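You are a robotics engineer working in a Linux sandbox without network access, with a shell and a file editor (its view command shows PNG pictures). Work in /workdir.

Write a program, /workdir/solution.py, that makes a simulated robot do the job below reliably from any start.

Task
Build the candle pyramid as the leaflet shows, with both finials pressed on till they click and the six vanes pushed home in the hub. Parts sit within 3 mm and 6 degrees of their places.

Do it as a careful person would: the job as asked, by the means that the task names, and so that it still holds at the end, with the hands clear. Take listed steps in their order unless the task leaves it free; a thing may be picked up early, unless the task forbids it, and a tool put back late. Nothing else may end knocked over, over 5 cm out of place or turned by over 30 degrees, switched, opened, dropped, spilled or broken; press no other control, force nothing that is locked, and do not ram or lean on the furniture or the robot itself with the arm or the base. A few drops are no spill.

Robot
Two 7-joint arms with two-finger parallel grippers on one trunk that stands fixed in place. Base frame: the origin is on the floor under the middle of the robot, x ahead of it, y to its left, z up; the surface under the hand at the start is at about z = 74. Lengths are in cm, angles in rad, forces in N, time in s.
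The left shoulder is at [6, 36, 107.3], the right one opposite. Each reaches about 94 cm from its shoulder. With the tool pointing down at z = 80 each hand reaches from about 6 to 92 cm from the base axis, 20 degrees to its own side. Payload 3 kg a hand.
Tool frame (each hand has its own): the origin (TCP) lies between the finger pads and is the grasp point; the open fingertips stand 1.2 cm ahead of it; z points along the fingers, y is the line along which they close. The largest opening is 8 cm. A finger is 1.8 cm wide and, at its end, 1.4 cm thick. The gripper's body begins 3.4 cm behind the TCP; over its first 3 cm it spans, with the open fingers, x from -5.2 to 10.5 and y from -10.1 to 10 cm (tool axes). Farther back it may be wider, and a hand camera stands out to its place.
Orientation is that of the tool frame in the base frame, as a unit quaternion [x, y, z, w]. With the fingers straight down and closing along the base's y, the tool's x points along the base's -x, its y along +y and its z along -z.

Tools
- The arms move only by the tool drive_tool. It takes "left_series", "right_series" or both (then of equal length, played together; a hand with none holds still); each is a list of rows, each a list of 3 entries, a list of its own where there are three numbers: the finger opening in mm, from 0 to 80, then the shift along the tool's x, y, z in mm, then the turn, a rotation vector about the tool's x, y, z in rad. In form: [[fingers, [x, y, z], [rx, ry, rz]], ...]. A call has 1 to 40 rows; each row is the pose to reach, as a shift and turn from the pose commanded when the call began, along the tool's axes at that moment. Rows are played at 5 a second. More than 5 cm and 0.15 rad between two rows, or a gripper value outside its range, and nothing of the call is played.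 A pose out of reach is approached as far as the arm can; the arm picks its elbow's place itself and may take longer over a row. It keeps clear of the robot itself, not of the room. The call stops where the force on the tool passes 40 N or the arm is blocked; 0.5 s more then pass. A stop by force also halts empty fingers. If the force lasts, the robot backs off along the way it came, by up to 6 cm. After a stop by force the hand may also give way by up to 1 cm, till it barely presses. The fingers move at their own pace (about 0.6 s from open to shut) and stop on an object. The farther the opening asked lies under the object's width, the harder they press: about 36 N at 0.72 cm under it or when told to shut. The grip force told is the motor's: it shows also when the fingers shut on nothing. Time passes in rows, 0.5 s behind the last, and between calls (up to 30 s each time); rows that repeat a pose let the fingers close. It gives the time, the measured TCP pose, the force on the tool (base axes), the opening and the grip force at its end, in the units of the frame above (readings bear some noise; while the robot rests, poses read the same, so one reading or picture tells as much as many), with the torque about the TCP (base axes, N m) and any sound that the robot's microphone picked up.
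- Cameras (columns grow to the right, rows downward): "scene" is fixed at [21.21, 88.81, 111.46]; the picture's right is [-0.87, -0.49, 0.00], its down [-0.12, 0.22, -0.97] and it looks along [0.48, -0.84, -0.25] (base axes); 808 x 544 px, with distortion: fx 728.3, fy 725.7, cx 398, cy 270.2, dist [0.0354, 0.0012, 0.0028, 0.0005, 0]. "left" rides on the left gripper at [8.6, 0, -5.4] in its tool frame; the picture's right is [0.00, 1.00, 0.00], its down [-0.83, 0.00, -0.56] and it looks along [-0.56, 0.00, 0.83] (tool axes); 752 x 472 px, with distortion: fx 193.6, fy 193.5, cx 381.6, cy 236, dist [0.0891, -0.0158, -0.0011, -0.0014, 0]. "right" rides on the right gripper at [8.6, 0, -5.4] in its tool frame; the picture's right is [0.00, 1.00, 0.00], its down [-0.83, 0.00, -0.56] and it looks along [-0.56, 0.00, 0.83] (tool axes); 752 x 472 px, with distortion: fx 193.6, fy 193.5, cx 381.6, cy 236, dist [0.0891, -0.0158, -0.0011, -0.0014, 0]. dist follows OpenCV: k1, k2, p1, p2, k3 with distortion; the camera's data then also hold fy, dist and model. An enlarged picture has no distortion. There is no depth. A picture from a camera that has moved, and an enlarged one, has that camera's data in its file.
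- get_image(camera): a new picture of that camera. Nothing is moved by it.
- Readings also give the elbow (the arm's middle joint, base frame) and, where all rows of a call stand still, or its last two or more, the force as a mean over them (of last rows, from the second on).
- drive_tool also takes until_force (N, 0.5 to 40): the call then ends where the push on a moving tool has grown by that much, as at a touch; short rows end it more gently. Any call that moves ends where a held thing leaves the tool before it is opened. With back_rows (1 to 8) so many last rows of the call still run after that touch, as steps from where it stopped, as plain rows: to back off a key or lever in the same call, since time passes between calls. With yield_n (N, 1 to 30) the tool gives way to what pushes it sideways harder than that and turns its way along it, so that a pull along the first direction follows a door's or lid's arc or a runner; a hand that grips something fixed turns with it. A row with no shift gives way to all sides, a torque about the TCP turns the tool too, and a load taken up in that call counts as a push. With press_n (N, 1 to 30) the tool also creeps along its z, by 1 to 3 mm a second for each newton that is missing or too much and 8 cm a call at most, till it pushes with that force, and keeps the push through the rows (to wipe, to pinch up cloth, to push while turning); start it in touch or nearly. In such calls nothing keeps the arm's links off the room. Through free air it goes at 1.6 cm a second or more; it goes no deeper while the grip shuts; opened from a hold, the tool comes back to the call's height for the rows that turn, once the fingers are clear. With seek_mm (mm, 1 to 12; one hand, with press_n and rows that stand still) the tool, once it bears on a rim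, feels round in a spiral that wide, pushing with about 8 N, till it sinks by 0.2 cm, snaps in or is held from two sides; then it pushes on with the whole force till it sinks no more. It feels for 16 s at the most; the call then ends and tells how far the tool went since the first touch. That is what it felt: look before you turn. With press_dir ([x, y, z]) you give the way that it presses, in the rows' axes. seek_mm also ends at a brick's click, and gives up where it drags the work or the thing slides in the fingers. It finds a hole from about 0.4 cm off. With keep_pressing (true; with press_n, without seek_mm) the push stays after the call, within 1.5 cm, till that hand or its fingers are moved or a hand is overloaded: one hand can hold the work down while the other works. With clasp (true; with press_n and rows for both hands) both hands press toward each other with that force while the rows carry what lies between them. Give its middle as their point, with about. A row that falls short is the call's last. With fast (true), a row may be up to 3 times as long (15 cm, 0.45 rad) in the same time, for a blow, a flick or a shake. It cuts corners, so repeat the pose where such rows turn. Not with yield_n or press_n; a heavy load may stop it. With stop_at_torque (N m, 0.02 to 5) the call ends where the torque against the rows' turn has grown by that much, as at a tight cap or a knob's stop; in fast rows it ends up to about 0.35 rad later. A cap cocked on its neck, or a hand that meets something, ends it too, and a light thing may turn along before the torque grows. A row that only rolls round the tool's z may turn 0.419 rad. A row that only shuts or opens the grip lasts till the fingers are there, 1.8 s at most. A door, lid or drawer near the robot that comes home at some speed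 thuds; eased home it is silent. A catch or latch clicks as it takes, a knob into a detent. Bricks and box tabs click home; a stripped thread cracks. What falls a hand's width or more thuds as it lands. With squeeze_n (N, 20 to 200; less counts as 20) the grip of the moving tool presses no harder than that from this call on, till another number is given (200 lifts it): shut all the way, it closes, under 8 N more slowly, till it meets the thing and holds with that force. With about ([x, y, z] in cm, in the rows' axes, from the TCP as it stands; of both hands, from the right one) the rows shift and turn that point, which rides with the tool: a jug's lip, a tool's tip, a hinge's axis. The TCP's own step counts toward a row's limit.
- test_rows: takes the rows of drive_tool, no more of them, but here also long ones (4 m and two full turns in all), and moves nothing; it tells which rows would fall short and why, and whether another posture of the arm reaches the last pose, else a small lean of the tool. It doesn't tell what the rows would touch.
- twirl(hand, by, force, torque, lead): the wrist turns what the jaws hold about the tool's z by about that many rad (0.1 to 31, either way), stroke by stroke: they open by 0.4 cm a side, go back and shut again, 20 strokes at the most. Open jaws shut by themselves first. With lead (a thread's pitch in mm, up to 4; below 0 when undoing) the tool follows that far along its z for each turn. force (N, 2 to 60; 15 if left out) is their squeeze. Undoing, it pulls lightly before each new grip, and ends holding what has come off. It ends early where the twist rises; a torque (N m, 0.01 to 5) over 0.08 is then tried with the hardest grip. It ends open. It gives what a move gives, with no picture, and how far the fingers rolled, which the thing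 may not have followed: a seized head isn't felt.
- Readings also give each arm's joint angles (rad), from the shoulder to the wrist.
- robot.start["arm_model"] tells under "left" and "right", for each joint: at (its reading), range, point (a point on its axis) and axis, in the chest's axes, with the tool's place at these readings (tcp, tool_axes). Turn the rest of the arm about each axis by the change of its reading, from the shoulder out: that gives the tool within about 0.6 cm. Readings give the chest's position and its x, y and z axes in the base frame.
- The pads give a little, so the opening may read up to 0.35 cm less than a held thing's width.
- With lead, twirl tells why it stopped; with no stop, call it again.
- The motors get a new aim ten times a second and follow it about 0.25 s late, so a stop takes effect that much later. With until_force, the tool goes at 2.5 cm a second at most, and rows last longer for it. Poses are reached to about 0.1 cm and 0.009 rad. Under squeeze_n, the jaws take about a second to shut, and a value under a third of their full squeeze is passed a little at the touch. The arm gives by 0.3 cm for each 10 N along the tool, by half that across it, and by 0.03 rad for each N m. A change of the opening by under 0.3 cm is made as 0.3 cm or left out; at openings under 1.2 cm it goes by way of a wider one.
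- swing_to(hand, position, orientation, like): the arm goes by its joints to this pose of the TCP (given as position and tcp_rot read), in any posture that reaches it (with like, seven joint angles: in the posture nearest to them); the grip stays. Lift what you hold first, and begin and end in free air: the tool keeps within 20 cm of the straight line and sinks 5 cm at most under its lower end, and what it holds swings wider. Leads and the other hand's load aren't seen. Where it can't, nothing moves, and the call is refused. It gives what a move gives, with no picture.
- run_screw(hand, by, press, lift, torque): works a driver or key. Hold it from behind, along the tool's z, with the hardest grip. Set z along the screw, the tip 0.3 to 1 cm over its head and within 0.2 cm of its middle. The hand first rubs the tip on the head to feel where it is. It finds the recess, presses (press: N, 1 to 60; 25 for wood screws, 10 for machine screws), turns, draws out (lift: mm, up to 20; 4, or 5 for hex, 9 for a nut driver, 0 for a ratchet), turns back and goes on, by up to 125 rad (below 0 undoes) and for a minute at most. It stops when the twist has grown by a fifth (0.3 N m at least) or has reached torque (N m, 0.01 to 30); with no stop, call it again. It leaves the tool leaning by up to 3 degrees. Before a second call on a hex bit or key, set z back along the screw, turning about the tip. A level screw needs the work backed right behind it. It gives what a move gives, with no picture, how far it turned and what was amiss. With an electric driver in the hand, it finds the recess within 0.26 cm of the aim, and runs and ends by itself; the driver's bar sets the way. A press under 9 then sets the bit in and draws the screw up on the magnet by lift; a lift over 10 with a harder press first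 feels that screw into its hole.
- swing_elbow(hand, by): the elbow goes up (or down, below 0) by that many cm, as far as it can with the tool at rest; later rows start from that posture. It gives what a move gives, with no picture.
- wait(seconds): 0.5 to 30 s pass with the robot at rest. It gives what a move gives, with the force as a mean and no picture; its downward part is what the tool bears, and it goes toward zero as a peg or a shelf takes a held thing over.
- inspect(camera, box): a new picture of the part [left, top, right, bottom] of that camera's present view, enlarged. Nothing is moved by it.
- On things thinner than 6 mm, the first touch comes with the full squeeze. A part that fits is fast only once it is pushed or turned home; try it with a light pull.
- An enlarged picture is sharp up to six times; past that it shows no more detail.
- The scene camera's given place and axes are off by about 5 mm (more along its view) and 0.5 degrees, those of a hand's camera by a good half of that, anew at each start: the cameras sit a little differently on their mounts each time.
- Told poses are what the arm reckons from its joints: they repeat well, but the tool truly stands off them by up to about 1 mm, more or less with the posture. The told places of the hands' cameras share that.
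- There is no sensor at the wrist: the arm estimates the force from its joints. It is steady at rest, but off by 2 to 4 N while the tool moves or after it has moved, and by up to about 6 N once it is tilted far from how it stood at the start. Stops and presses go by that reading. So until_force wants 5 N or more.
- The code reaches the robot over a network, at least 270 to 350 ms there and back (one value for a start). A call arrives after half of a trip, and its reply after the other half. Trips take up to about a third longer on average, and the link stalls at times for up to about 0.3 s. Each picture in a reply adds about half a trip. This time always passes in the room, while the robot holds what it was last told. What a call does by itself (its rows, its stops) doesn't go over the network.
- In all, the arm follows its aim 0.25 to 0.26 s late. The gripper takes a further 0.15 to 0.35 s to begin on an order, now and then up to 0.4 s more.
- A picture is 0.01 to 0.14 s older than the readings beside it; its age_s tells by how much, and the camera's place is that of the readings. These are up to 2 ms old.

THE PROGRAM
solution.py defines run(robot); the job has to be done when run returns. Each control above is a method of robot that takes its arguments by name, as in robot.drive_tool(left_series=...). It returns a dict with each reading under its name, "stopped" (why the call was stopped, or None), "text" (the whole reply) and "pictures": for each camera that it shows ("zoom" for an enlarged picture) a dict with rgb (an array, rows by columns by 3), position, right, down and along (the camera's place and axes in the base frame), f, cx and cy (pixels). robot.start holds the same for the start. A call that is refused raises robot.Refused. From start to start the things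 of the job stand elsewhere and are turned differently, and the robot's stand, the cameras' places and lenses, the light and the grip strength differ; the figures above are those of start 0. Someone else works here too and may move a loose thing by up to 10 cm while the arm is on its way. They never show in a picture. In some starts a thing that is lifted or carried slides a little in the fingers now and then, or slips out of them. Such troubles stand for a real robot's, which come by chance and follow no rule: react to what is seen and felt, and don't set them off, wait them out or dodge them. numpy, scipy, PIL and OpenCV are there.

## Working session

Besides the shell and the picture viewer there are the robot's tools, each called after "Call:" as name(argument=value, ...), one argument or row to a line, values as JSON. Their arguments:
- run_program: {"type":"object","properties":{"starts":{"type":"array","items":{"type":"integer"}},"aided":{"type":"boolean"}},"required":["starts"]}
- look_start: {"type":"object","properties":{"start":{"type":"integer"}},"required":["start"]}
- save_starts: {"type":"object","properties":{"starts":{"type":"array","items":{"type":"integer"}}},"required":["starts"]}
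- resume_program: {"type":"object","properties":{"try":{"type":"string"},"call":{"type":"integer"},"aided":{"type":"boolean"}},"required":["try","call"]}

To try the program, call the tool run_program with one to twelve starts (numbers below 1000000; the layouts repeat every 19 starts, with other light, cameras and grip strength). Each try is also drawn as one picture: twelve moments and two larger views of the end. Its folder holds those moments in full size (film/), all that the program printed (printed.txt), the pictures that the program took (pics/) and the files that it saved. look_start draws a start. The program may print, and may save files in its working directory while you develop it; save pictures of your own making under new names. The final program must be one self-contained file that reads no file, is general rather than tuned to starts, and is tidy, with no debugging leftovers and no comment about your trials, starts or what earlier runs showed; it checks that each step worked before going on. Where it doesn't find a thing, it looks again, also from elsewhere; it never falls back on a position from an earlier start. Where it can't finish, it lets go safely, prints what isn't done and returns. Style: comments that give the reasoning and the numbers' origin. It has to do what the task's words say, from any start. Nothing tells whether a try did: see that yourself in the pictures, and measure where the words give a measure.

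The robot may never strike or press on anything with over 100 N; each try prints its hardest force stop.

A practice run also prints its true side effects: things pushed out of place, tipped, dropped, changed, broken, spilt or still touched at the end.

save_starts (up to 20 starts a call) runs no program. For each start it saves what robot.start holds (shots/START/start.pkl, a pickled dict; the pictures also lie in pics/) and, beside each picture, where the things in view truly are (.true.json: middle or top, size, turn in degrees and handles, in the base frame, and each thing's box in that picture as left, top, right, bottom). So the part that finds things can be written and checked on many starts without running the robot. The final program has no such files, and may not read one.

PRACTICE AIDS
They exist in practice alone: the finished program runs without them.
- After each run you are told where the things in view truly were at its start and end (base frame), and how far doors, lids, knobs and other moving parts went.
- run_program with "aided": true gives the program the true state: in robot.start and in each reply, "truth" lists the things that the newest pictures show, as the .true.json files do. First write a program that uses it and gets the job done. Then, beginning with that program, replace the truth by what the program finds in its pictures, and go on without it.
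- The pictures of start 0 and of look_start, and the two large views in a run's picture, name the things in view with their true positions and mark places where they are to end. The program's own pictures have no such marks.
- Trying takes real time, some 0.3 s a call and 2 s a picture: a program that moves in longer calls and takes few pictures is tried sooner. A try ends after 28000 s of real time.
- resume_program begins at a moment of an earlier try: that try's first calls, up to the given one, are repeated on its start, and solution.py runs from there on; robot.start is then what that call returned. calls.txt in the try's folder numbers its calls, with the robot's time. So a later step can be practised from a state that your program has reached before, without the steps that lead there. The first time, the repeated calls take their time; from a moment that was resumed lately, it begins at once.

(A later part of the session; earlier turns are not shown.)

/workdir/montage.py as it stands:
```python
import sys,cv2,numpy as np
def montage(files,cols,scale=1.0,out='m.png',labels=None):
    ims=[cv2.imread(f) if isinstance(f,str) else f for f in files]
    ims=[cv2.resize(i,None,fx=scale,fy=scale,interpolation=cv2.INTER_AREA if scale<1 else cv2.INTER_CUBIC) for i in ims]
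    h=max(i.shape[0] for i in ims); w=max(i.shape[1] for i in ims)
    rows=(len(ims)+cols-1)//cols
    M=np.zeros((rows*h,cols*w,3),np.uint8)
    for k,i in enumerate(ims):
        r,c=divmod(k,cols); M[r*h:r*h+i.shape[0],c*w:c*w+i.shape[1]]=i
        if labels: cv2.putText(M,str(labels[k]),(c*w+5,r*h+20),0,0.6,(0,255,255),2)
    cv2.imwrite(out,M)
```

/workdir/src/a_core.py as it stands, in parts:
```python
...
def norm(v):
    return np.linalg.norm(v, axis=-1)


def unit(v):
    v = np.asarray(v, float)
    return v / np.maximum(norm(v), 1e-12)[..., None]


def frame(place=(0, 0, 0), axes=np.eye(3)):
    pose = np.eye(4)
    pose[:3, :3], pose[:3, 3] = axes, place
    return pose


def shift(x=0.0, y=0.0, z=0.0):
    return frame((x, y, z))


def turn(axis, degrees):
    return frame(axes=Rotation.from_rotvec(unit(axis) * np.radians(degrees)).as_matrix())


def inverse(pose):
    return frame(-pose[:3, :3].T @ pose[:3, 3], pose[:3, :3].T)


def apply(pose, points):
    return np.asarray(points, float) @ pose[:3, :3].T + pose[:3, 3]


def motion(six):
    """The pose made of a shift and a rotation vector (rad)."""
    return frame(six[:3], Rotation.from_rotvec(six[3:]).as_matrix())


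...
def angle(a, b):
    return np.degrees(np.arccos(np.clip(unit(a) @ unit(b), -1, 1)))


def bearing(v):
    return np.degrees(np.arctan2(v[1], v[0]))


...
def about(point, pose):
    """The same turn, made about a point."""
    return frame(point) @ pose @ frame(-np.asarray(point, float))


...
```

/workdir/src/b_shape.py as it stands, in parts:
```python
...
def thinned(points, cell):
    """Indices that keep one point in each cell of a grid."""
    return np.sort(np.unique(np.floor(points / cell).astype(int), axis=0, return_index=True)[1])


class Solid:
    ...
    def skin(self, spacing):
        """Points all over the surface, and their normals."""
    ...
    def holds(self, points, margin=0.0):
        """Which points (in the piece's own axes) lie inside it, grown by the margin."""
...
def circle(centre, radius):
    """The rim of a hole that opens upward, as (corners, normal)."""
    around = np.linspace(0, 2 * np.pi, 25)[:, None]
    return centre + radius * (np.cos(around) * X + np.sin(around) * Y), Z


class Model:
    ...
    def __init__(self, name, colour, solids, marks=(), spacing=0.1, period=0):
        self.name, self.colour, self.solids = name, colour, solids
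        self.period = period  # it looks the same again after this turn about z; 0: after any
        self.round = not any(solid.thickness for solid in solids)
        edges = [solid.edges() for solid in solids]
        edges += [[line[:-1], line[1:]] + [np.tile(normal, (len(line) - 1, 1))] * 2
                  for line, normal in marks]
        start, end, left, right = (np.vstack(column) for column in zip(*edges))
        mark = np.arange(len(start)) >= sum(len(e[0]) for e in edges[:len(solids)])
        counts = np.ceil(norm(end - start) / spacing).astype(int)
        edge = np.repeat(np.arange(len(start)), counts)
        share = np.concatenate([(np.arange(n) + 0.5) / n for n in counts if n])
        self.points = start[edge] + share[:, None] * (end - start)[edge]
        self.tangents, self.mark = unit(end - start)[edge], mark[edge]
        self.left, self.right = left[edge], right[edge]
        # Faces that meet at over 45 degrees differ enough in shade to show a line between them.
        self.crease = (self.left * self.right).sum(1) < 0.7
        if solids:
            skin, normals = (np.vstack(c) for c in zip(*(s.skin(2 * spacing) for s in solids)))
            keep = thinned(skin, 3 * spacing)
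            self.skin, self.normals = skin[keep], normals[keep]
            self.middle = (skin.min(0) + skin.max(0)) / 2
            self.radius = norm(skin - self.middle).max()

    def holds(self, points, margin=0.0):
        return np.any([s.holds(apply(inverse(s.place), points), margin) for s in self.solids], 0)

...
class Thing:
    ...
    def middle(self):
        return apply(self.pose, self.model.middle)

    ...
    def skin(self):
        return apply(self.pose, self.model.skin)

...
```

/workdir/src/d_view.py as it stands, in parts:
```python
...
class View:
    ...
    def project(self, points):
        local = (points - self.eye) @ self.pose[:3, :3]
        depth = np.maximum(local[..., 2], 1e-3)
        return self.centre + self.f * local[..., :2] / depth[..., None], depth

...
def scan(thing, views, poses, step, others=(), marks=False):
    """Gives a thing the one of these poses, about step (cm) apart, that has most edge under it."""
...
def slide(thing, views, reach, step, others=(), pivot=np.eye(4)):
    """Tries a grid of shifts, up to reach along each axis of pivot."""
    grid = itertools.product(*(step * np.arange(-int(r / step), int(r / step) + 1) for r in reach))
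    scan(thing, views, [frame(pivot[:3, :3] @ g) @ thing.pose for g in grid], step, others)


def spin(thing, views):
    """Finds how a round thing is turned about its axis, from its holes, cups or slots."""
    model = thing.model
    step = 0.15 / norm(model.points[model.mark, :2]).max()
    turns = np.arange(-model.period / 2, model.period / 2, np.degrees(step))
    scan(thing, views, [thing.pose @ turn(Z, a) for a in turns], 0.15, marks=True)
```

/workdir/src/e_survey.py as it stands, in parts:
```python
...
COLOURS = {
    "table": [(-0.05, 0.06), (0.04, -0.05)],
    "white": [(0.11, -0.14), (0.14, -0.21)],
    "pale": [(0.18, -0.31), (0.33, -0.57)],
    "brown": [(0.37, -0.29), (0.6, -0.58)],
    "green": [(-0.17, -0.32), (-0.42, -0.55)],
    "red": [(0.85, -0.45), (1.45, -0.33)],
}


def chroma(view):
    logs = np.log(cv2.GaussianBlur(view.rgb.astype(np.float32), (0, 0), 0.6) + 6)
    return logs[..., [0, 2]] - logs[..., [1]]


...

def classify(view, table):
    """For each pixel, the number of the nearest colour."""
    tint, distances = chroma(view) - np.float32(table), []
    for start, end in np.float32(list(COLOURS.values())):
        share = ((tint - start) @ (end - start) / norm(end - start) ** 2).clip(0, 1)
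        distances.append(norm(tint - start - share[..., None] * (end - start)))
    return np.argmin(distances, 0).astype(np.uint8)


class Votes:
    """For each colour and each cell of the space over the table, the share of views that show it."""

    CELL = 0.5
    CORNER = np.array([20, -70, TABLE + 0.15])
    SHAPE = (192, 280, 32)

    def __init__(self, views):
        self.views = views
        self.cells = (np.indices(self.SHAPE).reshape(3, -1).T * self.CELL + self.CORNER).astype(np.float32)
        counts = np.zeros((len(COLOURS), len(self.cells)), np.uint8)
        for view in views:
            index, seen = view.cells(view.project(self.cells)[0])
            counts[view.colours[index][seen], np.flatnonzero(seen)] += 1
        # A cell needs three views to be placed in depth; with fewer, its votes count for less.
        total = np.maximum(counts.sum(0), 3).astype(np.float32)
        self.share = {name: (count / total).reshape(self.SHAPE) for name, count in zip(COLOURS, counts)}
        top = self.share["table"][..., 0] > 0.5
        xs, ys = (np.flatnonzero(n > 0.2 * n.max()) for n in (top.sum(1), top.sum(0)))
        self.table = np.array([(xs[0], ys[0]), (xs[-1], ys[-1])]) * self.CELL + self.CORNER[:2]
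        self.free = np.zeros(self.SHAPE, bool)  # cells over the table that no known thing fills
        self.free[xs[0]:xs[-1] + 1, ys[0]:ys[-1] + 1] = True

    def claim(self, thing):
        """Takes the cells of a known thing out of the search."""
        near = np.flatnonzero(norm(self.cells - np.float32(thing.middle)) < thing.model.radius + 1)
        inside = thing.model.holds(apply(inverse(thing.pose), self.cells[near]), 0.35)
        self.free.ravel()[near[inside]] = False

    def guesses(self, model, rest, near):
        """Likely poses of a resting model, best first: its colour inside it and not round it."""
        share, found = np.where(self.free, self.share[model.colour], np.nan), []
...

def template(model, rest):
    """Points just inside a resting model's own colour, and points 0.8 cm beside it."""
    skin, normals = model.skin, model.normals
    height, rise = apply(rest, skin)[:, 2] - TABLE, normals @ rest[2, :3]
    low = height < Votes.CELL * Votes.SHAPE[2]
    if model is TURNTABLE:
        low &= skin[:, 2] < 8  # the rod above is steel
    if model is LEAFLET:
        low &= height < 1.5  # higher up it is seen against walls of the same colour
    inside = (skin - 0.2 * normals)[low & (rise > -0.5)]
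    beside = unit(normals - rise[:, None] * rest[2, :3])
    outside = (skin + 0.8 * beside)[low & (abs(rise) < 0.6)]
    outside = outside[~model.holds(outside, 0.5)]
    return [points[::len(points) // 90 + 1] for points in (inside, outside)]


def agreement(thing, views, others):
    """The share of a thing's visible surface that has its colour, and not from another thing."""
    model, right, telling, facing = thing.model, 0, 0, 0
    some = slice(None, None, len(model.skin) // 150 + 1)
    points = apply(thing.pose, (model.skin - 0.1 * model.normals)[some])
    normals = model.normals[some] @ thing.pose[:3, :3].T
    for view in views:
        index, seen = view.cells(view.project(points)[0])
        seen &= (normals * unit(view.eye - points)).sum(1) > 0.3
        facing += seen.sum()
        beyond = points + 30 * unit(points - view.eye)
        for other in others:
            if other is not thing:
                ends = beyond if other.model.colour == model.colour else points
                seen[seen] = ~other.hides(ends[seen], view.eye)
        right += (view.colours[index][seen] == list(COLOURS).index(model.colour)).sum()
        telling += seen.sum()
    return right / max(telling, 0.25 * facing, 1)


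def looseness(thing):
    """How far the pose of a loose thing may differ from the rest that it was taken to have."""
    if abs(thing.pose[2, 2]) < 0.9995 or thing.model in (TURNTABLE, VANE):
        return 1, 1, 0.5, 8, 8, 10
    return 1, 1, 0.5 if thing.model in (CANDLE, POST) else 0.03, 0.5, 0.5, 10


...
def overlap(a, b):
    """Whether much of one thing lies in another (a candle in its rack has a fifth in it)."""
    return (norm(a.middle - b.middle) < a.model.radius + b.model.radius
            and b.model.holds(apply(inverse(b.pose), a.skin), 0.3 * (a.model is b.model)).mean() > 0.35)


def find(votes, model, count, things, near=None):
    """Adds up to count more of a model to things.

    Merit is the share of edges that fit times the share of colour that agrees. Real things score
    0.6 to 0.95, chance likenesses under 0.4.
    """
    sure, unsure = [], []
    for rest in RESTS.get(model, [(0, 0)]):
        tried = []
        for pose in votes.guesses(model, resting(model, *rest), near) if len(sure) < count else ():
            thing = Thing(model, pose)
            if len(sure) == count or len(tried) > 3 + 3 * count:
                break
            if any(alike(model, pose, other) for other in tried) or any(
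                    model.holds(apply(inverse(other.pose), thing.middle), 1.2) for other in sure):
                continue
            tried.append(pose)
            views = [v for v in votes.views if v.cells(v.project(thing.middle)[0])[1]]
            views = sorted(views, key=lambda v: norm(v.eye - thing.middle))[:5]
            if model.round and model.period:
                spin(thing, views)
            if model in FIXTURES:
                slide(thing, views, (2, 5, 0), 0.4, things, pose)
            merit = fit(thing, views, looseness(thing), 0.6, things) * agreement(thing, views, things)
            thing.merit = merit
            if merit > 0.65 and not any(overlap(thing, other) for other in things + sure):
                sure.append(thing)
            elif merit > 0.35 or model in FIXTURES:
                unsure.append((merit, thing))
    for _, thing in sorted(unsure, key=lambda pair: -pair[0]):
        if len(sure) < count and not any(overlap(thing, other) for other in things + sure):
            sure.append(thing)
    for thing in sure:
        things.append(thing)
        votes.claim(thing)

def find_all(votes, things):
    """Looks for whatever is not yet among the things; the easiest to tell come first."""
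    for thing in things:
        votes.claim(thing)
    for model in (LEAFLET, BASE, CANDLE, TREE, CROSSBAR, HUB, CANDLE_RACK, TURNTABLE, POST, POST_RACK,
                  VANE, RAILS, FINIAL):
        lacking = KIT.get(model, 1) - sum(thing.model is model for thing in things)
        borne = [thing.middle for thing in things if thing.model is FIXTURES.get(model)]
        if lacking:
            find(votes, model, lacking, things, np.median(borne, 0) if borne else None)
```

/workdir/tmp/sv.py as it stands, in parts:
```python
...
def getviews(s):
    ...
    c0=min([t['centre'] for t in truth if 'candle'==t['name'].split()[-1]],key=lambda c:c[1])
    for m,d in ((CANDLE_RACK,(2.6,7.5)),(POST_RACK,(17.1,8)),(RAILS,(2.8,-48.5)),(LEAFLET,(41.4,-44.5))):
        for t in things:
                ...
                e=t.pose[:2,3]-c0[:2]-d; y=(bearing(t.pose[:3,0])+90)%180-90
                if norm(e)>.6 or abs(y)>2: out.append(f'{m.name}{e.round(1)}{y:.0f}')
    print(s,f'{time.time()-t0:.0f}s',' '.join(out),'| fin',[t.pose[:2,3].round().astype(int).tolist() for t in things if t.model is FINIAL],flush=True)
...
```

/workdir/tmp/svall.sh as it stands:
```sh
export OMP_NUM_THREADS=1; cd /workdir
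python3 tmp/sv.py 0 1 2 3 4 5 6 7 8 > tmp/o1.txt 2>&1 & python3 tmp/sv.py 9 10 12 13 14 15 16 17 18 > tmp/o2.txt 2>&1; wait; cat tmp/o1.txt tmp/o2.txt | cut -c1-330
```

View /workdir/tmp/m.png

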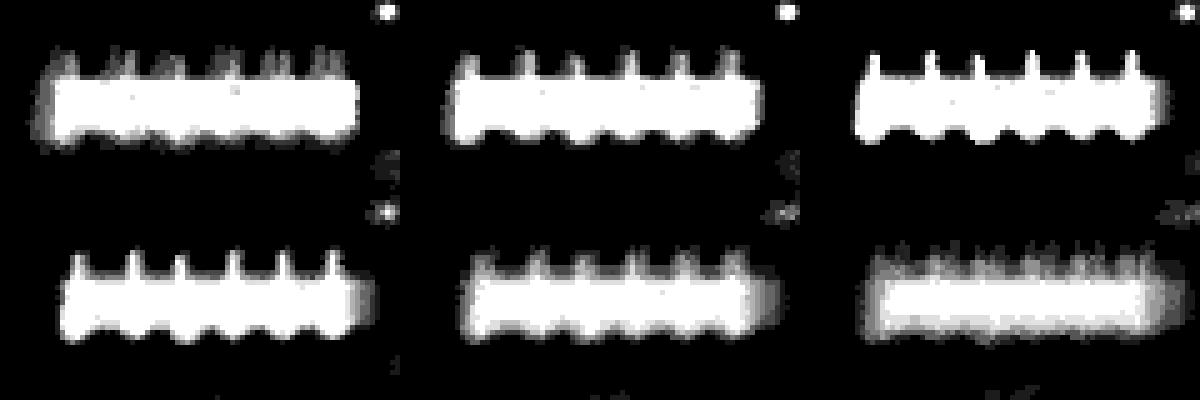

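```bash
cd /workdir; python3 - <<'E'
s=open('src/e_survey.py').read()
i=s.index('def classify'); 
s=s[:i]+'''def classify(view, table):
    """For each pixel, the number of the nearest colour."""
    tint, distances = chroma(view) - np.float32(table), []
    for start, end in np.float32(list(COLOURS.values())):
        share = ((tint - start) @ (end - start) / norm(end - start) ** 2).clip(0, 1)
        distances.append(norm(tint - start - share[..., None] * (end - start)))
    return np.where(view.blind, MUTE, np.argmin(distances, 0)).astype(np.uint8)


def silhouette(view, points, size):
    """The pixels covered by balls of this radius (cm) about the points."""
    mask = np.zeros((view.height, view.width), np.uint8)
    pixels, depth = view.project(points)
    radii = size * view.f / depth + 1
    shown = (depth > 1) & (abs(pixels - view.centre).max(1) < view.width)
    for (u, v), radius in zip(np.round(pixels[shown]).astype(int).tolist(), radii[shown]):
        cv2.circle(mask, (u, v), round(radius), 1, -1)
    return mask > 0


class Votes:
    """Tells for each cell of the space over the table what share of the views show a colour there."""

    CELL = 0.5
    CORNER = np.array([20, -70, TABLE + 0.15])
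    SHAPE = (192, 280, 32)

    def __init__(self, views):
        self.views, self.pixels = views, []
        cells = (np.indices(self.SHAPE).reshape(3, -1).T * self.CELL + self.CORNER).astype(np.float32)
        for view in views:
            (row, column), seen = view.cells(view.project(cells)[0])
            self.pixels.append(np.where(seen, row * view.width + column, -1).astype(np.int32))
        self.over_table = np.ones(self.SHAPE[:2] + (1,), bool)
        top = self.share("table")[..., 0] > 0.5
        xs, ys = (np.flatnonzero(n > 0.2 * n.max()) for n in (top.sum(1), top.sum(0)))
        self.table = np.array([(xs[0], ys[0]), (xs[-1], ys[-1])]) * self.CELL + self.CORNER[:2]
        self.over_table[:] = False
        self.over_table[xs[0]:xs[-1] + 1, ys[0]:ys[-1] + 1] = True

    def share(self, colour):
        """A cell needs three views to be placed in depth: two count for less, and one is no vote."""
        ayes, votes = np.zeros((2, len(self.pixels[0])), np.uint8)
        for view, pixels in zip(self.views, self.pixels):
            shown = np.append(view.colours, np.uint8(MUTE))[pixels]
            ayes += shown == list(COLOURS).index(colour)
            votes += shown != MUTE
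        ayes, votes = ayes.reshape(self.SHAPE), votes.reshape(self.SHAPE)
        return np.where(self.over_table & (votes > 1), ayes / np.float32(3).clip(votes), np.nan)

    def claim(self, thing):
        """Mutes the pixels that a known thing accounts for."""
        for view in self.views:
            own = view.colours == list(COLOURS).index(thing.model.colour)
            if thing.model is LEAFLET:  # its print has all the colours of the parts
                own = view.colours != list(COLOURS).index("table")
            view.colours[own & silhouette(view, thing.skin, 3 * thing.model.spacing)] = MUTE

    def guesses(self, share, model, rest, near):
        """Likely poses of a resting model, best first: its colour inside it and not round it."""
        inside, outside = (apply(rest, p) - self.CORNER * Z for p in template(model, rest))
        centre = inside[norm(inside - np.median(inside, 0)).argmin()]
        layer = int(np.clip(round(centre[2] / self.CELL), 0, self.SHAPE[2] - 1))
        shown = share[..., layer] > 0.55
        spots = np.argwhere(shown | ndimage.binary_dilation(shown, iterations=8) & np.isnan(share[..., layer]))
        if near is not None:
            spots = spots[norm(spots * self.CELL + self.CORNER[:2] - near[:2]) < model.radius]
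        if not len(spots):
            return []
        spots, found = spots[thinned(spots, 1 + int(model.radius / 12))], []
        upright = abs(rest[2, 2]) > 0.999
        step = min(np.degrees(0.7 / norm((inside - centre)[:, :2]).max()), 20)
        turns = np.arange(0, model.period if upright else 360, step)
        for yaw in [0] if upright and model.round or model is LEAFLET else turns:
            pose = turn(Z, yaw) @ frame(-centre * (1, 1, 0))
            score = self.mean(share, spots, apply(pose, inside), 0)
            best = np.flatnonzero(score > 0.5)
            score = score[best] - self.mean(share, spots[best], apply(pose, outside), 1)
            order = np.argsort(-score)[:(score > 0.25).sum()]
            for i in order[thinned(spots[best[order]], 4)][:25] if len(order) else ():
                place = spots[best[i]] * self.CELL + self.CORNER[:2]
                found.append((score[i], shift(*place) @ pose @ rest))
        poses = [pose for _, pose in sorted(found, key=lambda guess: -guess[0])]
        return [p for p in poses if (np.diff([self.table[0], apply(p, model.middle)[:2], self.table[1]], axis=0) > 0).all()]

    def mean(self, share, spots, points, doubt):
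        """The mean share at the points about each spot; where few cells vote it tends to doubt."""
        cells = np.round(points / self.CELL).astype(int)
        x, y = ((spots[:, [i]] + cells[:, i]).clip(0, self.SHAPE[i] - 1) for i in (0, 1))
        votes = share[x, y, cells[:, 2].clip(0, self.SHAPE[2] - 1)]
        known = (~np.isnan(votes)).sum(1)
        lacking = (0.35 * len(points) - known).clip(0)
        return (np.nansum(votes, 1) + doubt * lacking) / (known + lacking)


'''+s[s.index('def template'):s.index('def agreement')]+'''def agreement(thing, views):
    """The share of a thing's surface that has its colour in the views."""
    model, shown = thing.model, []
    points = apply(thing.pose, model.skin - 0.1 * model.normals)
    normals = model.normals @ thing.pose[:3, :3].T
    for view in views:
        index, seen = view.cells(view.project(points)[0])
        shown.append(view.colours[index][seen & ((normals * unit(view.eye - points)).sum(1) > 0.3)])
    shown = np.concatenate(shown)
    right = (shown == list(COLOURS).index(model.colour)).sum()
    return right / max((shown != MUTE).sum(), 0.25 * len(shown), 1)


'''+s[s.index('def looseness'):]
s=s.replace("agreement(thing, views, things)","agreement(thing, views)")
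s=s.replace("    sure, unsure = [], []\n","    share, sure, unsure = votes.share(model.colour), [], []\n").replace("votes.guesses(model,","votes.guesses(share, model,")
s=s.replace("VANE, RAILS, FINIAL):","RAILS, VANE, FINIAL):")
s=s.replace('''(1.45, -0.33)],
}
''','''(1.45, -0.33)],
}
MUTE = len(COLOURS)  # a pixel that tells nothing, or nothing new
''')
open('src/e_survey.py','w').write(s)
s=open('src/b_shape.py').read()
s=s.replace("self.name, self.colour, self.solids = name, colour, solids","self.name, self.colour, self.solids, self.spacing = name, colour, solids, spacing")
open('src/b_shape.py','w').write(s)
E
bash tmp/svall.sh
```

```text
0 11s vane 0.49 MISSING leaflet 0/1; post rack[-0.  1.]0 | fin [[50, -7], [48, -43]]
1 8s MISSING vane 3/6; OFF vane e=5.0 t1 y0; OFF vane e=5.1 t1 y-0; post rack[-0.4 -0.6]-0 | fin [[55, -42], [72, -34]]
2 17s MISSING turntable 0/1; vane 0.37 candle 0.49 finial 0.47 OFF candle e=0.6 t0 y0; OFF candle e=0.6 t0 y0; OFF vane e=10.7 t14 y-4; OFF vane e=6.4 t14 y-4; post rack[0.1 0.8]-0 leaflet[-2.7  8.3]2 | fin [[43, -28], [39, -29]]
3 14s MISSING vane 2/6; vane 0.42 OFF vane e=5.0 t1 y-0; OFF vane e=10.0 t1 y-0; | fin [[71, -5], [79, -6]]
4 8s MISSING vane 4/6; vane 0.45 candle 0.49 OFF candle e=0.5 t0 y0; post rack[-0.1  1. ]-0 | fin [[73, -50], [71, -39]]
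5 5s tree 0.43 OFF tree e=34.0 t0 y0; post rack[0.1 1. ]0 | fin [[59, 14], [65, -25]]
6 11s MISSING vane 3/6; OFF vane e=5.0 t2 y0; leaflet[-0.1  1.7]-0 | fin [[71, -19], [46, -27]]
7 11s MISSING vane 5/6; vane 0.40 finial 0.49 OFF crossbar e=0.7 t0 y1; post rack[-0.3  1.1]-0 vane rails[-0.3 -0.9]0 | fin [[88, -19], [89, -30]]
8 11s MISSING vane 2/6; OFF vane e=4.8 t0 y-3; | fin [[67, -30], [61, -17]]
9 9s base 0.36 MISSING vane 5/6; vane 0.48 OFF vane e=5.0 t2 y-1; post rack[-0.2  0.9]0 leaflet[-0.3 -1.7]-0 | fin [[50, -8], [72, -26]]
10 11s vane 0.40 leaflet[-59.5 -13.5]-0 | fin [[71, -10], [85, 4]]
12 10s vane 0.47 OFF vane e=4.9 t1 y-0; post rack[0.  1.1]-0 | fin [[43, -21], [67, -29]]
13 13s vane 0.39 candle 0.36 OFF vane e=4.9 t2 y-0; post rack[-0.2  1.1]-0 vane rails[ 0.  -4.3]0 leaflet[-0.3 -1.6]-0 | fin [[44, -27], [62, -35]]
14 12s MISSING vane 5/6; vane 0.49 candle 0.50 OFF vane e=5.0 t2 y0; post rack[-0.1  0.8]-0 | fin [[67, -22], [49, 4]]
15 8s MISSING vane 2/6; tree 0.37 candle 0.45 OFF crossbar e=0.9 t0 y0; OFF vane e=5.0 t2 y-0; OFF vane e=5.1 t0 y-0; post rack[-0.1  0.9]-0 vane rails[-0.  -3.7]0 leaflet[-1.4 -0.6]-1 | fin [[61, -31], [66, -24]]
16 11s MISSING vane 5/6; OFF vane e=5.0 t1 y-0; leaflet[-2.1  4.3]1 | fin [[62, -26], [67, -43]]
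17 17s MISSING turntable 0/1; MISSING vane 4/6; vane 0.38 OFF crossbar e=0.8 t0 y-1; OFF vane e=4.9 t0 y-0; leaflet[-59.6  60.3]0 | fin [[70, -25], [62, -17]]
18 16s MISSING turntable 0/1; vane 0.49 candle 0.46 MISSING leaflet 0/1; post rack[-0.   0.9]0 | fin [[60, -37], [40, -11]]
```

```bash
cd /workdir; export OMP_NUM_THREADS=1; cat > tmp/t.py <<'E'
from sv import *
import dev
s=int(sys.argv[1]); views,truth=getviews(s); votes=Votes(views); 
f0=dev.fit; M={m.name:m for m in list(KIT)+list(FIXTURES)}; want=M[sys.argv[2]]; n=[0]
def f(t,vs,*a):
    p=t.pose.copy(); r=f0(t,vs,*a)
    if t.model is want and n[0]<int(sys.argv[3]): n[0]+=1; print(apply(p,t.model.middle).round(1),round(bearing(p[:3,0])),round(angle(p[:3,2],Z)),'->',t.middle.round(1),round(bearing(t.pose[:3,0])),round(angle(t.pose[:3,2],Z)),round(r,2),round(agreement(t,vs),2))
    return r
dev.fit=f
find_all(votes,[])
print([(t['centre'],t['yaw'],t['tilt']) for t in truth if t['name'].endswith(sys.argv[2])])
E
python3 tmp/t.py 3 vane 14;  python3 tmp/t.py 18 turntable 14
```

```text
[58.5 -4.2 75.3] 73 0 -> [58.2 -4.  75.4] 73 1 0.0 0.44
[59.2 -2.1 75.3] 89 0 -> [59.  -2.2 75.4] 89 1 0.64 0.7
[59.3 -0.4 75.3] -92 0 -> [59.3 -0.4 75.3] -92 0 0.0 0.65
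[59.4  0.4 75.3] 105 0 -> [59.2  0.4 75.3] 106 1 0.0 0.51
[43.8  1.1 75.3] -92 0 -> [43.9  1.  75.3] -92 1 0.0 0.59
[59.1 -2.8 75.3] -117 0 -> [59.2 -3.  75.4] -112 1 0.72 0.29
[44.1  0.8 75.3] 81 0 -> [44.2  0.8 75.2] 79 1 0.0 0.46
[59.2  2.6 75.3] -76 0 -> [59.1  2.5 75.5] -75 3 0.67 0.38
[44.2 -1.6 75.3] 89 0 -> [44.2 -1.6 75.3] 89 0 0.0 0.55
[43.7 -1.4 75.3] -76 0 -> [43.7 -1.5 75.2] -76 3 0.75 0.41
[ 58.4 -18.2  75.3] 0 0 -> [ 58.3 -18.   75.2] 0 1 1.0 0.59
[51.9 -8.8 75.3] 8 0 -> [51.7 -8.7 75. ] 10 5 0.64 0.46
[53.4 -8.2 75.3] 65 0 -> [53.5 -7.9 75.3] 66 2 0.29 0.46
[51.   7.2 75.3] -109 0 -> [50.9  6.8 75.2] -107 2 0.32 0.47
[([58.3, -18.0, 75.4], 0.0, 0), ([58.3, -23.0, 75.4], 0.0, 0), ([58.3, -28.0, 75.4], 0.0, 0)]
[54.9  7.3 82.4] -19 0 -> [55.1  7.3 82.3] -19 1 0.17 0.31
[55.4  1.3 82.4] 27 0 -> [55.5  1.3 82.3] 26 2 0.2 0.39
[63.4  1.8 82.4] 54 0 -> [63.4  1.7 82.2] 55 1 0.18 0.28
[62.9  6.8 82.4] -28 0 -> [62.8  6.7 82.2] -29 1 0.19 0.26
[ 53.9 -34.7  82.4] -10 0 -> [ 54.  -34.7  82.4] -9 1 0.3 0.72
[58.9  0.3 82.4] -37 0 -> [58.7  0.3 82.4] -38 1 0.2 0.3
[59.1 10.9 81.8] 54 22 -> [59.2 11.  81.7] 53 24 0.22 0.3
[58.8 -0.8 81.8] -132 22 -> [58.8 -0.8 81.7] -131 23 0.24 0.3
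[63.5  6.  81.8] -35 22 -> [63.5  6.  82. ] -37 21 0.2 0.34
[62.6  1.1 81.8] -70 22 -> [62.6  0.9 81.7] -74 25 0.22 0.26
[63.9  5.1 81.8] 37 22 -> [63.8  5.1 82. ] 37 21 0.22 0.3
[53.8  2.2 81.8] 146 22 -> [53.9  2.1 81.5] 144 21 0.13 0.32
[60.2  7.6 81.8] -151 22 -> [60.4  7.6 81.6] -155 24 0.2 0.25
[59.9  1.8 83.6] -14 0 -> [59.9  1.6 83.4] -15 1 0.19 0.28
[([63.6, 26.8, 81.8], 79.0, 22)]
```

```bash
cd /workdir; python3 - <<'E'
s=open('src/e_survey.py').read()
def rep(a,b):
    global s
    assert a in s,a
    s=s.replace(a,b)
rep('''            shown = np.append(view.colours, np.uint8(MUTE))[pixels]
            ayes += shown == list(COLOURS).index(colour)
''','''            shown = np.where(view.known & (view.colours == number), MUTE, view.colours)
            shown = np.append(shown, MUTE).astype(np.uint8)[pixels]
            ayes += shown == number
''')
rep('''        ayes, votes = np.zeros((2, len(self.pixels[0])), np.uint8)
''','''        number = list(COLOURS).index(colour)
        ayes, votes = np.zeros((2, len(self.pixels[0])), np.uint8)
''')
rep('''        """Mutes the pixels that a known thing accounts for."""''','''        """Marks the pixels that a known thing accounts for: they speak for no other."""''')
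rep('''            view.colours[own & silhouette(view, thing.skin, 3 * thing.model.spacing)] = MUTE''','''            view.known |= own & silhouette(view, thing.skin, 2.2 * thing.model.spacing)''')
rep('''            (row, column), seen = view.cells(view.project(cells)[0])
''','''            view.known = np.zeros_like(view.blind)
            (row, column), seen = view.cells(view.project(cells)[0])
''')
i=s.index('def agreement'); j=s.index('def looseness')
s=s[:i]+'''def agreement(thing, views):
    """The share of a thing's surface that has its colour; nil if known things account for that."""
    model, right, new = thing.model, [], 0
    points = apply(thing.pose, model.skin - 0.1 * model.normals)
    normals = model.normals @ thing.pose[:3, :3].T
    for view in views:
        index, seen = view.cells(view.project(points)[0])
        seen &= (normals * unit(view.eye - points)).sum(1) > 0.3
        same = view.colours[index] == list(COLOURS).index(model.colour)
        right += list(same[seen & (same | ~view.known[index])])  # others may stand in front of it
        new += (seen & same & ~view.known[index]).sum()
    return np.mean(right) if new > 0.15 * len(right) else 0.0


'''+s[j:]
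rep("MUTE = len(COLOURS)  # a pixel that tells nothing, or nothing new","MUTE = len(COLOURS)  # a pixel that has no vote")
open('src/e_survey.py','w').write(s)
E
bash tmp/svall.sh
```

```text
0 6s MISSING leaflet 0/1; post rack[-0.  1.]0 | fin [[50, -7], [48, -43]]
1 8s MISSING vane 3/6; OFF vane e=5.0 t1 y0; OFF vane e=5.1 t1 y-0; | fin [[55, -42], [73, -23]]
2 11s MISSING vane 2/6; vane 0.48 candle 0.49 finial 0.46 OFF candle e=0.6 t0 y0; OFF candle e=0.6 t0 y0; OFF vane e=10.4 t1 y-23; OFF vane e=6.1 t1 y-23; leaflet[-2.7  8.3]2 | fin [[44, -27], [40, -29]]
3 7s MISSING vane 4/6; OFF vane e=5.0 t1 y-0; OFF vane e=5.0 t2 y0; | fin [[71, -5], [79, -6]]
4 5s candle 0.49 OFF candle e=0.5 t0 y0; post rack[-0.1  1. ]-0 | fin [[73, -50], [84, -34]]
5 5s MISSING vane 4/6; tree 0.43 OFF tree e=34.0 t0 y0; OFF vane e=4.8 t0 y3; post rack[0.1 1. ]0 | fin [[59, 14], [65, -25]]
6 7s leaflet[-0.1  1.7]-0 | fin [[71, -19], [45, -27]]
7 7s MISSING vane 5/6; OFF crossbar e=0.7 t0 y1; OFF vane e=5.1 t3 y0; post rack[-0.3  1.1]-0 vane rails[-0.3 -0.9]0 | fin [[72, -27], [88, -19]]
8 6s MISSING vane 4/6; vane 0.39 OFF vane e=4.8 t0 y-3; | fin [[67, -30], [61, -17]]
9 6s base 0.36 post rack[-0.2  0.9]0 leaflet[-0.3 -1.7]-0 | fin [[50, -8], [72, -26]]
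10 6s leaflet[-59.5 -13.5]-0 | fin [[71, -10], [85, 4]]
12 5s post rack[0.  1.1]-0 | fin [[43, -21], [67, -29]]
13 8s MISSING vane 5/6; vane 0.46 candle 0.36 OFF vane e=2.4 t3 y-44; OFF vane e=4.9 t2 y-0; vane rails[ 0.  -4.3]0 leaflet[-0.3 -1.6]-0 | fin [[44, -27], [62, -35]]
14 7s candle 0.50 post rack[-0.1  0.8]-0 | fin [[49, 4], [82, -4]]
15 6s MISSING vane 4/6; tree 0.37 candle 0.45 OFF crossbar e=0.9 t0 y0; OFF vane e=5.0 t2 y-0; post rack[-0.1  0.9]-0 vane rails[-0.  -3.7]0 leaflet[-1.4 -0.6]-1 | fin [[61, -31], [66, -24]]
16 7s MISSING vane 2/6; OFF vane e=15.0 t1 y-0; OFF vane e=10.0 t1 y-0; OFF vane e=5.0 t1 y-0; leaflet[-2.1  4.3]1 | fin [[62, -26], [67, -43]]
17 11s MISSING turntable 0/1; OFF crossbar e=0.8 t0 y-1; leaflet[-59.6  60.3]0 | fin [[70, -25], [74, -3]]
18 13s MISSING turntable 0/1; vane 0.40 candle 0.46 MISSING leaflet 0/1; OFF vane e=10.3 t0 y0; OFF vane e=5.3 t0 y0; post rack[-0.   0.9]0 | fin [[60, -37], [51, -19]]
```

```bash
cd /workdir; export OMP_NUM_THREADS=1; python3 tmp/t.py 16 vane 16;  python3 tmp/t.py 18 turntable 8; python3 tmp/t.py 0 leaflet 4; python3 tmp/t.py 5 tree 6
```

```text
[ 53.9 -13.2  75.3] 0 0 -> [ 53.2 -13.   75.3] 0 1 0.99 0.0
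[ 53.9 -38.7  75.3] -3 0 -> [ 53.5 -38.2  75.3] -1 2 0.99 0.99
[ 53.4 -18.2  75.3] 0 0 -> [ 53.2 -18.   75.3] 0 1 0.99 0.0
[ 53.9 -33.2  75.3] 0 0 -> [ 53.2 -33.   75.3] 0 0 1.0 0.0
[ 53.9 -28.2  75.3] 0 0 -> [ 53.2 -28.   75.3] 0 1 0.99 0.99
[ 53.8 -23.6  75.3] -11 0 -> [ 53.6 -23.4  75.3] -7 3 0.56 0.0
[ 56.4 -16.3  75.3] -100 0 -> [ 56.5 -16.5  75. ] -100 5 0.44 0.0
[ 53.7 -12.9  75.3] 170 0 -> [ 53.4 -13.   75.5] 164 5 0.5 0.0
[ 56.9 -35.6  74.1] 105 0 -> [ 56.7 -35.3  74.7] 103 2 0.47 0.0
[ 53.4 -33.7  74.1] 0 0 -> [ 53.2 -33.   75.3] 0 1 0.99 0.0
[ 53.4 -33.1  75.2] -8 14 -> [ 53.2 -33.   75.3] 0 1 1.0 0.0
[ 56.8 -34.6  75.2] 101 14 -> [ 56.8 -34.6  75.2] 102 15 0.4 0.0
[ 53.4 -18.1  75.2] -8 14 -> [ 53.2 -18.   75.3] 0 1 0.99 0.0
[ 56.8 -34.6  75.2] 99 14 -> [ 56.7 -34.6  75.3] 103 16 0.4 0.0
[([53.3, -13.0, 75.4], 0.0, 0), ([53.3, -18.0, 75.4], 0.0, 0), ([53.3, -23.0, 75.4], 0.0, 0)]
[ 53.9 -34.7  82.4] -10 0 -> [ 54.  -34.7  82.4] -9 1 0.3 0.72
[ 51.6 -31.5  81.8] 134 22 -> [ 51.7 -31.6  82. ] 133 21 0.25 0.72
[ 51.6 -36.   81.8] -113 22 -> [ 51.6 -36.   81.8] -112 21 0.21 0.64
[57.5 26.4 81.8] 51 22 -> [57.5 26.4 81.9] 53 22 0.23 0.93
[ 55.9 -35.7  81.8] 15 22 -> [ 56.1 -35.7  81.9] 13 21 0.28 0.73
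[71.2 37.7 81.8] -54 22 -> [71.5 38.1 81.7] -53 23 0.22 0.73
[58.7 22.2 81.8] -60 22 -> [58.7 22.3 82. ] -61 23 0.25 0.96
[59.4 31.1 81.8] 79 22 -> [59.3 30.9 81.7] 82 22 0.28 0.91
[([63.6, 26.8, 81.8], 79.0, 22)]
[]
[42.9  9.7 76.8] 0 0 -> [42.9  9.4 76.8] -1 0 0.92 0.99
[73.9 40.7 76.8] 0 0 -> [73.7 40.7 76.8] 0 0 0.67 0.5
[52.4 14.2 76.8] 0 0 -> [52.3 14.2 76.8] -1 0 0.52 0.82
[52.4 13.5 75.1] 90 103 -> [52.2 13.2 74.9] 90 102 0.87 0.98
[74.1 41.5 75.1] -117 103 -> [74.  41.5 75.3] -118 99 0.43 0.34
[([73.6, 40.7, 76.8], 3.0, 0), ([42.8, 9.5, 76.8], -140.0, 0), ([52.1, 13.3, 75.0], 138.0, 103)]
```

```bash
cd /workdir; export OMP_NUM_THREADS=1; cat > tmp/t1.py <<'E'
from sv import *
ims=[]
for s in (0,10,17,18):
    views,truth=getviews(s); votes=Votes(views); print(s,votes.table.ravel(),[(t['centre'],t['tilt']) for t in truth if 'turnt' in t['name']])
    votes.over_table[:]=True
    im=np.dstack([np.nan_to_num(votes.share(c)[...,0]) for c in ('table','white','pale')])
    ims.append(cv2.resize((im[::-1,::-1]*255).astype(np.uint8),None,fx=1.6,fy=1.6))
    if s>16:
        c=np.array([t['centre'] for t in truth if 'turnt' in t['name']][0])-5*Z
        v=min([v for v in views if v.cells(v.project(c)[0])[1]],key=lambda v:norm(v.eye-c)); u,w=v.project(c)[0].astype(int)
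        ims.append(cv2.resize(np.pad(v.rgb,((99,99),(99,99),(0,0)))[w+29:w+169,u:u+200,::-1],(448,307),interpolation=cv2.INTER_CUBIC))
cv2.imwrite('tmp/m.png',np.vstack([np.hstack(ims[:3]),np.hstack(ims[3:])]))
E
python3 tmp/t1.py
```

```text
0 [ 29.5 -62.  108.5  59. ] [([75.3, 44.9, 82.3], 0)]
10 [ 24.5 -57.  104.   64. ] [([80.1, 25.7, 81.9], 24)]
17 [ 24.5 -57.  103.5  64. ] [([48.6, 48.4, 81.8], 20)]
18 [ 20.  -57.5  99.   63.5] [([63.6, 26.8, 81.8], 22)]
```

View /workdir/tmp/m.png

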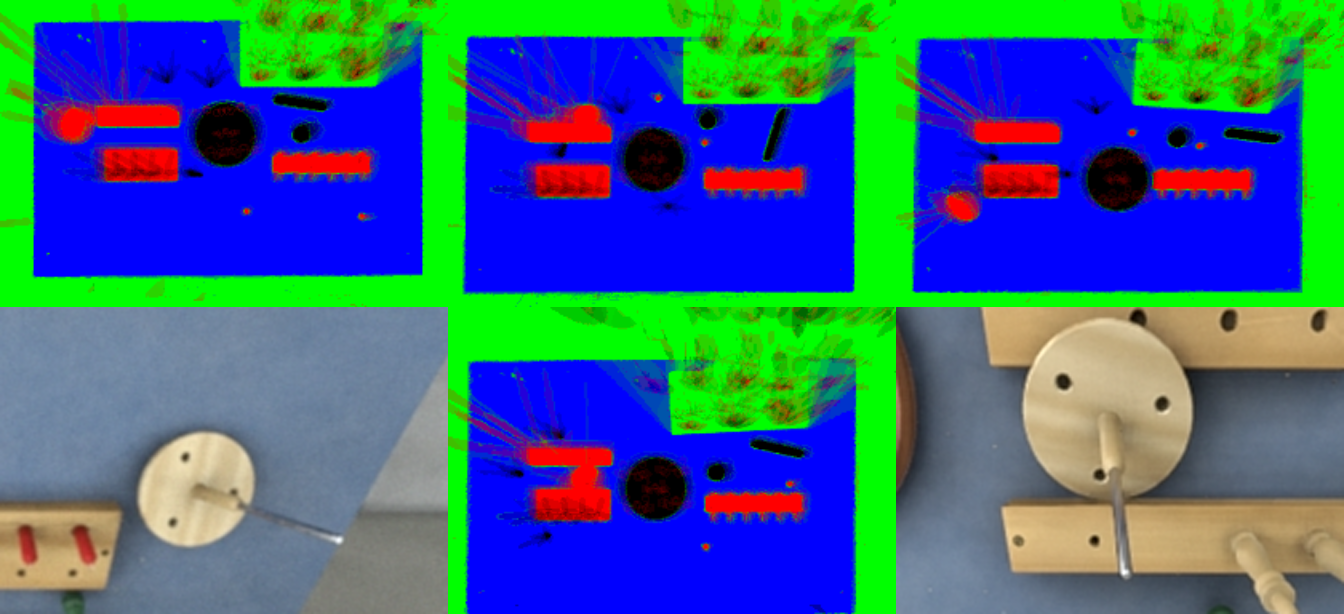

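```bash
cd /workdir; python3 - <<'E'
s=open('src/e_survey.py').read()
def rep(a,b):
    global s
    assert a in s,a
    s=s.replace(a,b)
rep('''        low &= skin[:, 2] < 8  # the rod above is steel
    if model is LEAFLET:
        low &= height < 1.5  # higher up it is seen against walls of the same colour
    inside = (skin - 0.2 * normals)[low & (rise > -0.5)]
''','''        # The rod is steel; the sleeve under it tells the disc from a rack, and gets half the points.
        low &= (skin[:, 2] < 8) & ((skin[:, 2] > 3.2) | (np.arange(len(skin)) % 7 == 0))
    if model is LEAFLET:
        low &= (height < 1.5) & (skin[:, 0] < -8)  # only its foot is seen against the table
    inside = (skin - 0.2 * normals)[low & ((rise > -0.5) | (model is LEAFLET))]
''')
rep('''        turns = np.arange(0, model.period if upright else 360, step)
        for yaw in [0] if upright and model.round or model is LEAFLET else turns:
''','''        turns = np.arange(0, model.period if upright else 360, step)
        if model is LEAFLET:
            turns = np.arange(-20, 20, step)  # it faces the robot
        for yaw in [0] if upright and model.round else turns:
''')
rep("new > 0.15 * len(right)","new > 0.04 * len(right)")
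rep('''            if model.round and model.period:
                spin(thing, views)
''','''            if model is TURNTABLE:
                lean(thing, views, 24, apply(pose, 2.4 * Z), things)
            if model.round and model.period:
                spin(thing, views)
''')
rep("* agreement(thing, views)","* agreement(thing, views) ** 0.5")
rep("len(tried) > 3 + 3 * count","len(tried) > 6 + 3 * count")
rep('''    return (norm(a.middle - b.middle) < a.model.radius + b.model.radius
            and b.model.holds(apply(inverse(b.pose), a.skin), 0.3 * (a.model is b.model)).mean() > 0.35)''','''    if norm(a.middle - b.middle) > a.model.radius + b.model.radius:
        return False
    return b.model.holds(apply(inverse(b.pose), a.skin)).mean() > (0.06 if a.model is b.model else 0.35)''')
rep("merit > 0.35 or","merit > 0.42 or")
rep("if merit > 0.65 and","if merit > 0.7 and")
open('src/e_survey.py','w').write(s)
s=open('src/d_view.py').read()
s=s.replace('''def spin(''','''def lean(thing, views, reach, centre, others=()):
    """Tries leaning a long thing about a point, by up to reach degrees to all sides."""
    length = norm(thing.skin - centre).max()
    steps = np.arange(-np.radians(reach), np.radians(reach), 0.5 / length)
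    leans = [np.r_[0, 0, 0, thing.pose[:3, :2] @ pair] for pair in itertools.product(steps, steps)]
    scan(thing, views, [about(centre, motion(six)) @ thing.pose for six in leans], 0.5, others)


def spin(''')
open('src/d_view.py','w').write(s)
s=open('tmp/sv.py').read()
s=s.replace("if norm(e)>.6 or abs(y)>2:","if norm(e)>(4 if m is LEAFLET else .7) or abs(y)>(6 if m is LEAFLET else 2):").replace("(17.1,8)","(17.1,9)")
open('tmp/sv.py','w').write(s)
E
bash tmp/svall.sh
```

```text
0 6s  | fin [[50, -7], [48, -43]]
1 8s MISSING vane 5/6; OFF vane e=5.0 t1 y0; post rack[-0.4 -1.3]-0 leaflet[-0.2 -7.5]0 | fin [[55, -42], [82, -22]]
2 18s MISSING turntable 0/1; vane 0.50 OFF candle e=0.6 t0 y0; OFF candle e=0.6 t0 y0; OFF vane e=5.1 t4 y0; leaflet[-2.7  8.4]2 | fin [[43, -28], [39, -29]]
3 16s MISSING turntable 0/1; MISSING vane 5/6; OFF vane e=5.0 t2 y0; post rack[-0.1 -1.1]0 | fin [[79, -6], [71, -5]]
4 9s OFF candle e=0.5 t0 y0; | fin [[73, -50], [83, -34]]
5 8s tree 0.48 | fin [[59, 14], [65, -25]]
6 8s post rack[-0.  -1.1]-0 | fin [[45, -27], [71, -19]]
7 8s OFF crossbar e=0.7 t0 y1; vane rails[-0.3 -0.9]0 | fin [[90, -30], [88, -19]]
8 8s MISSING vane 5/6; vane 0.43 post rack[-0.2 -1.2]-1 | fin [[67, -30], [71, -39]]
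9 7s MISSING base 0/1; | fin [[50, -8], [71, -26]]
10 6s post rack[-0.  -1.1]-0 | fin [[71, -10], [85, 4]]
12 8s MISSING turntable 0/1; | fin [[43, -21], [67, -29]]
13 9s MISSING vane 5/6; candle 0.42 OFF vane e=4.9 t2 y-0; post rack[-0.2 -0.9]-0 vane rails[ 0.  -4.3]0 | fin [[44, -27], [62, -35]]
14 11s OFF turntable e=0.7 t2 y0; | fin [[49, 4], [82, -4]]
15 9s MISSING turntable 0/1; OFF crossbar e=0.9 t0 y0; post rack[-0.1 -1.2]-0 vane rails[-0.  -3.7]0 | fin [[61, -31], [66, -24]]
16 8s OFF vane e=0.5 t3 y-7; post rack[-0.2 -1.1]1 leaflet[-2.5  4.5]3 | fin [[62, -26], [67, -43]]
17 14s turntable 0.47 OFF turntable e=1.2 t0 y0; OFF crossbar e=0.8 t0 y-1; post rack[-0.1 -1. ]0 leaflet[-2.2 -5.1]-4 | fin [[70, -25], [75, -4]]
18 12s MISSING turntable 0/1; | fin [[60, -37], [40, -11]]
```

```bash
cd /workdir; export OMP_NUM_THREADS=1; (python3 tmp/t.py 3 turntable 4;  python3 tmp/t.py 18 turntable 4; python3 tmp/t.py 9 base 2) > tmp/o1.txt & (python3 tmp/t.py 12 turntable 3; python3 tmp/t.py 1 vane 11) > tmp/o2.txt; wait; cat tmp/o1.txt tmp/o2.txt
```

```text
[74.1 34.6 82.1] -124 11 -> [74.1 34.8 82. ] -124 10 0.38 0.74
[73.9 30.2 82.1] 164 10 -> [73.6 30.1 82.2] 164 10 0.38 0.76
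[73.  34.5 83. ] 91 2 -> [73.4 34.6 82.9] 91 1 0.42 0.78
[72.6 28.4 82.1] 164 33 -> [72.6 28.4 82. ] 166 33 0.28 0.71
[([73.4, 8.0, 82.3], 54.0, 0)]
[70.4 40.3 82.2] 102 10 -> [70.4 40.4 82.2] 101 8 0.27 0.59
[69.6 42.2 82.2] 136 4 -> [69.6 42.2 82.2] 133 5 0.23 0.64
[68.6 40.7 83. ] 129 8 -> [68.8 40.5 82.8] 131 9 0.21 0.65
[70.1 40.4 82.9] 8 14 -> [70.1 40.2 82.8] 11 13 0.28 0.55
[([63.6, 26.8, 81.8], 79.0, 22)]
[70.   2.7 76.2] -6 0 -> [70.1  2.5 76.2] -6 0 0.4 0.92
[67.   2.7 76.2] 75 0 -> [67.1  2.8 76.2] 75 0 0.16 0.73
[([70.2, 2.1, 75.9], -9.0, 0)]
[48.7 27.1 81.5] 152 28 -> [48.7 27.  81.7] 153 28 0.2 0.59
[54.6 22.8 81.8] 61 23 -> [54.6 22.9 81.9] 59 21 0.25 0.77
[75.1 30.9 82.1] 59 10 -> [75.  30.9 82. ] 59 8 0.26 0.61
[([49.0, 21.2, 82.3], 2.0, 0)]
[ 68.4 -13.2  75.3] 0 0 -> [ 68.3 -13.   75.2] 0 1 0.95 0.99
[ 68.4 -28.2  75.3] 0 0 -> [ 68.4 -28.1  75.2] 0 1 1.0 0.98
[ 68.9 -38.2  75.3] 0 0 -> [ 69.  -38.4  75.2] 1 4 0.98 0.99
[ 68.4 -33.2  75.3] 0 0 -> [ 68.4 -33.1  75.2] 0 2 0.99 0.98
[ 68.4 -23.2  75.3] 0 0 -> [ 68.4 -23.1  75.2] 0 0 1.0 0.98
[([68.3, -13.0, 75.4], 0.0, 0), ([68.3, -18.0, 75.4], 0.0, 0), ([68.3, -23.0, 75.4], 0.0, 0)]
```

```bash
cd /workdir; python3 - <<'E'
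s=open('src/e_survey.py').read()
def rep(a,b):
    global s
    assert a in s,a
    s=s.replace(a,b)
rep('''CANDLE_RACK, TURNTABLE, POST, POST_RACK,
                  RAILS, VANE, FINIAL)''','''POST, TURNTABLE, CANDLE_RACK, POST_RACK,
                  VANE, RAILS, FINIAL)''')
rep('''            if model in FIXTURES:
                slide(thing, views, (2, 5, 0), 0.4, things, pose)
''','')
rep('''            if model is TURNTABLE:
                lean(''','''            reach = (2, 5, 0) if model in FIXTURES else (1, 1, 0)
            slide(thing, views, reach, 0.33, things, turn(Z, bearing(pose[:3, 0])))
            if model is TURNTABLE:
                lean(''')
open('src/e_survey.py','w').write(s)
s=open('tmp/sv.py').read()
s=s.replace("(4 if m is LEAFLET else .7)","(9 if m is LEAFLET else 1.4)")
open('tmp/sv.py','w').write(s)
E
bash tmp/svall.sh
```

```text
0 7s  | fin [[50, -7], [48, -43]]
1 8s  | fin [[55, -42], [83, -23]]
2 16s MISSING turntable 0/1; OFF candle e=0.6 t0 y0; OFF candle e=0.6 t0 y0; | fin [[43, -28], [40, -30]]
3 11s MISSING turntable 0/1; | fin [[79, -6], [71, -5]]
4 8s  | fin [[73, -50], [84, -34]]
5 4s tree 0.48 | fin [[59, 14], [65, -25]]
6 7s  | fin [[45, -27], [71, -19]]
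7 8s finial 0.48 | fin [[89, -19], [89, -30]]
8 6s  | fin [[67, -30], [71, -39]]
9 5s  | fin [[50, -8], [71, -27]]
10 5s  | fin [[71, -10], [85, 4]]
12 13s MISSING turntable 0/1; | fin [[43, -21], [67, -29]]
13 7s candle 0.44 | fin [[44, -27], [62, -35]]
14 17s  | fin [[49, 4], [82, -4]]
15 11s MISSING turntable 0/1; candle 0.47 | fin [[61, -31], [66, -24]]
16 7s  | fin [[62, -26], [67, -43]]
17 14s OFF turntable e=1.2 t0 y0; | fin [[70, -25], [74, -4]]
18 13s MISSING turntable 0/1; | fin [[60, -37], [40, -10]]
```

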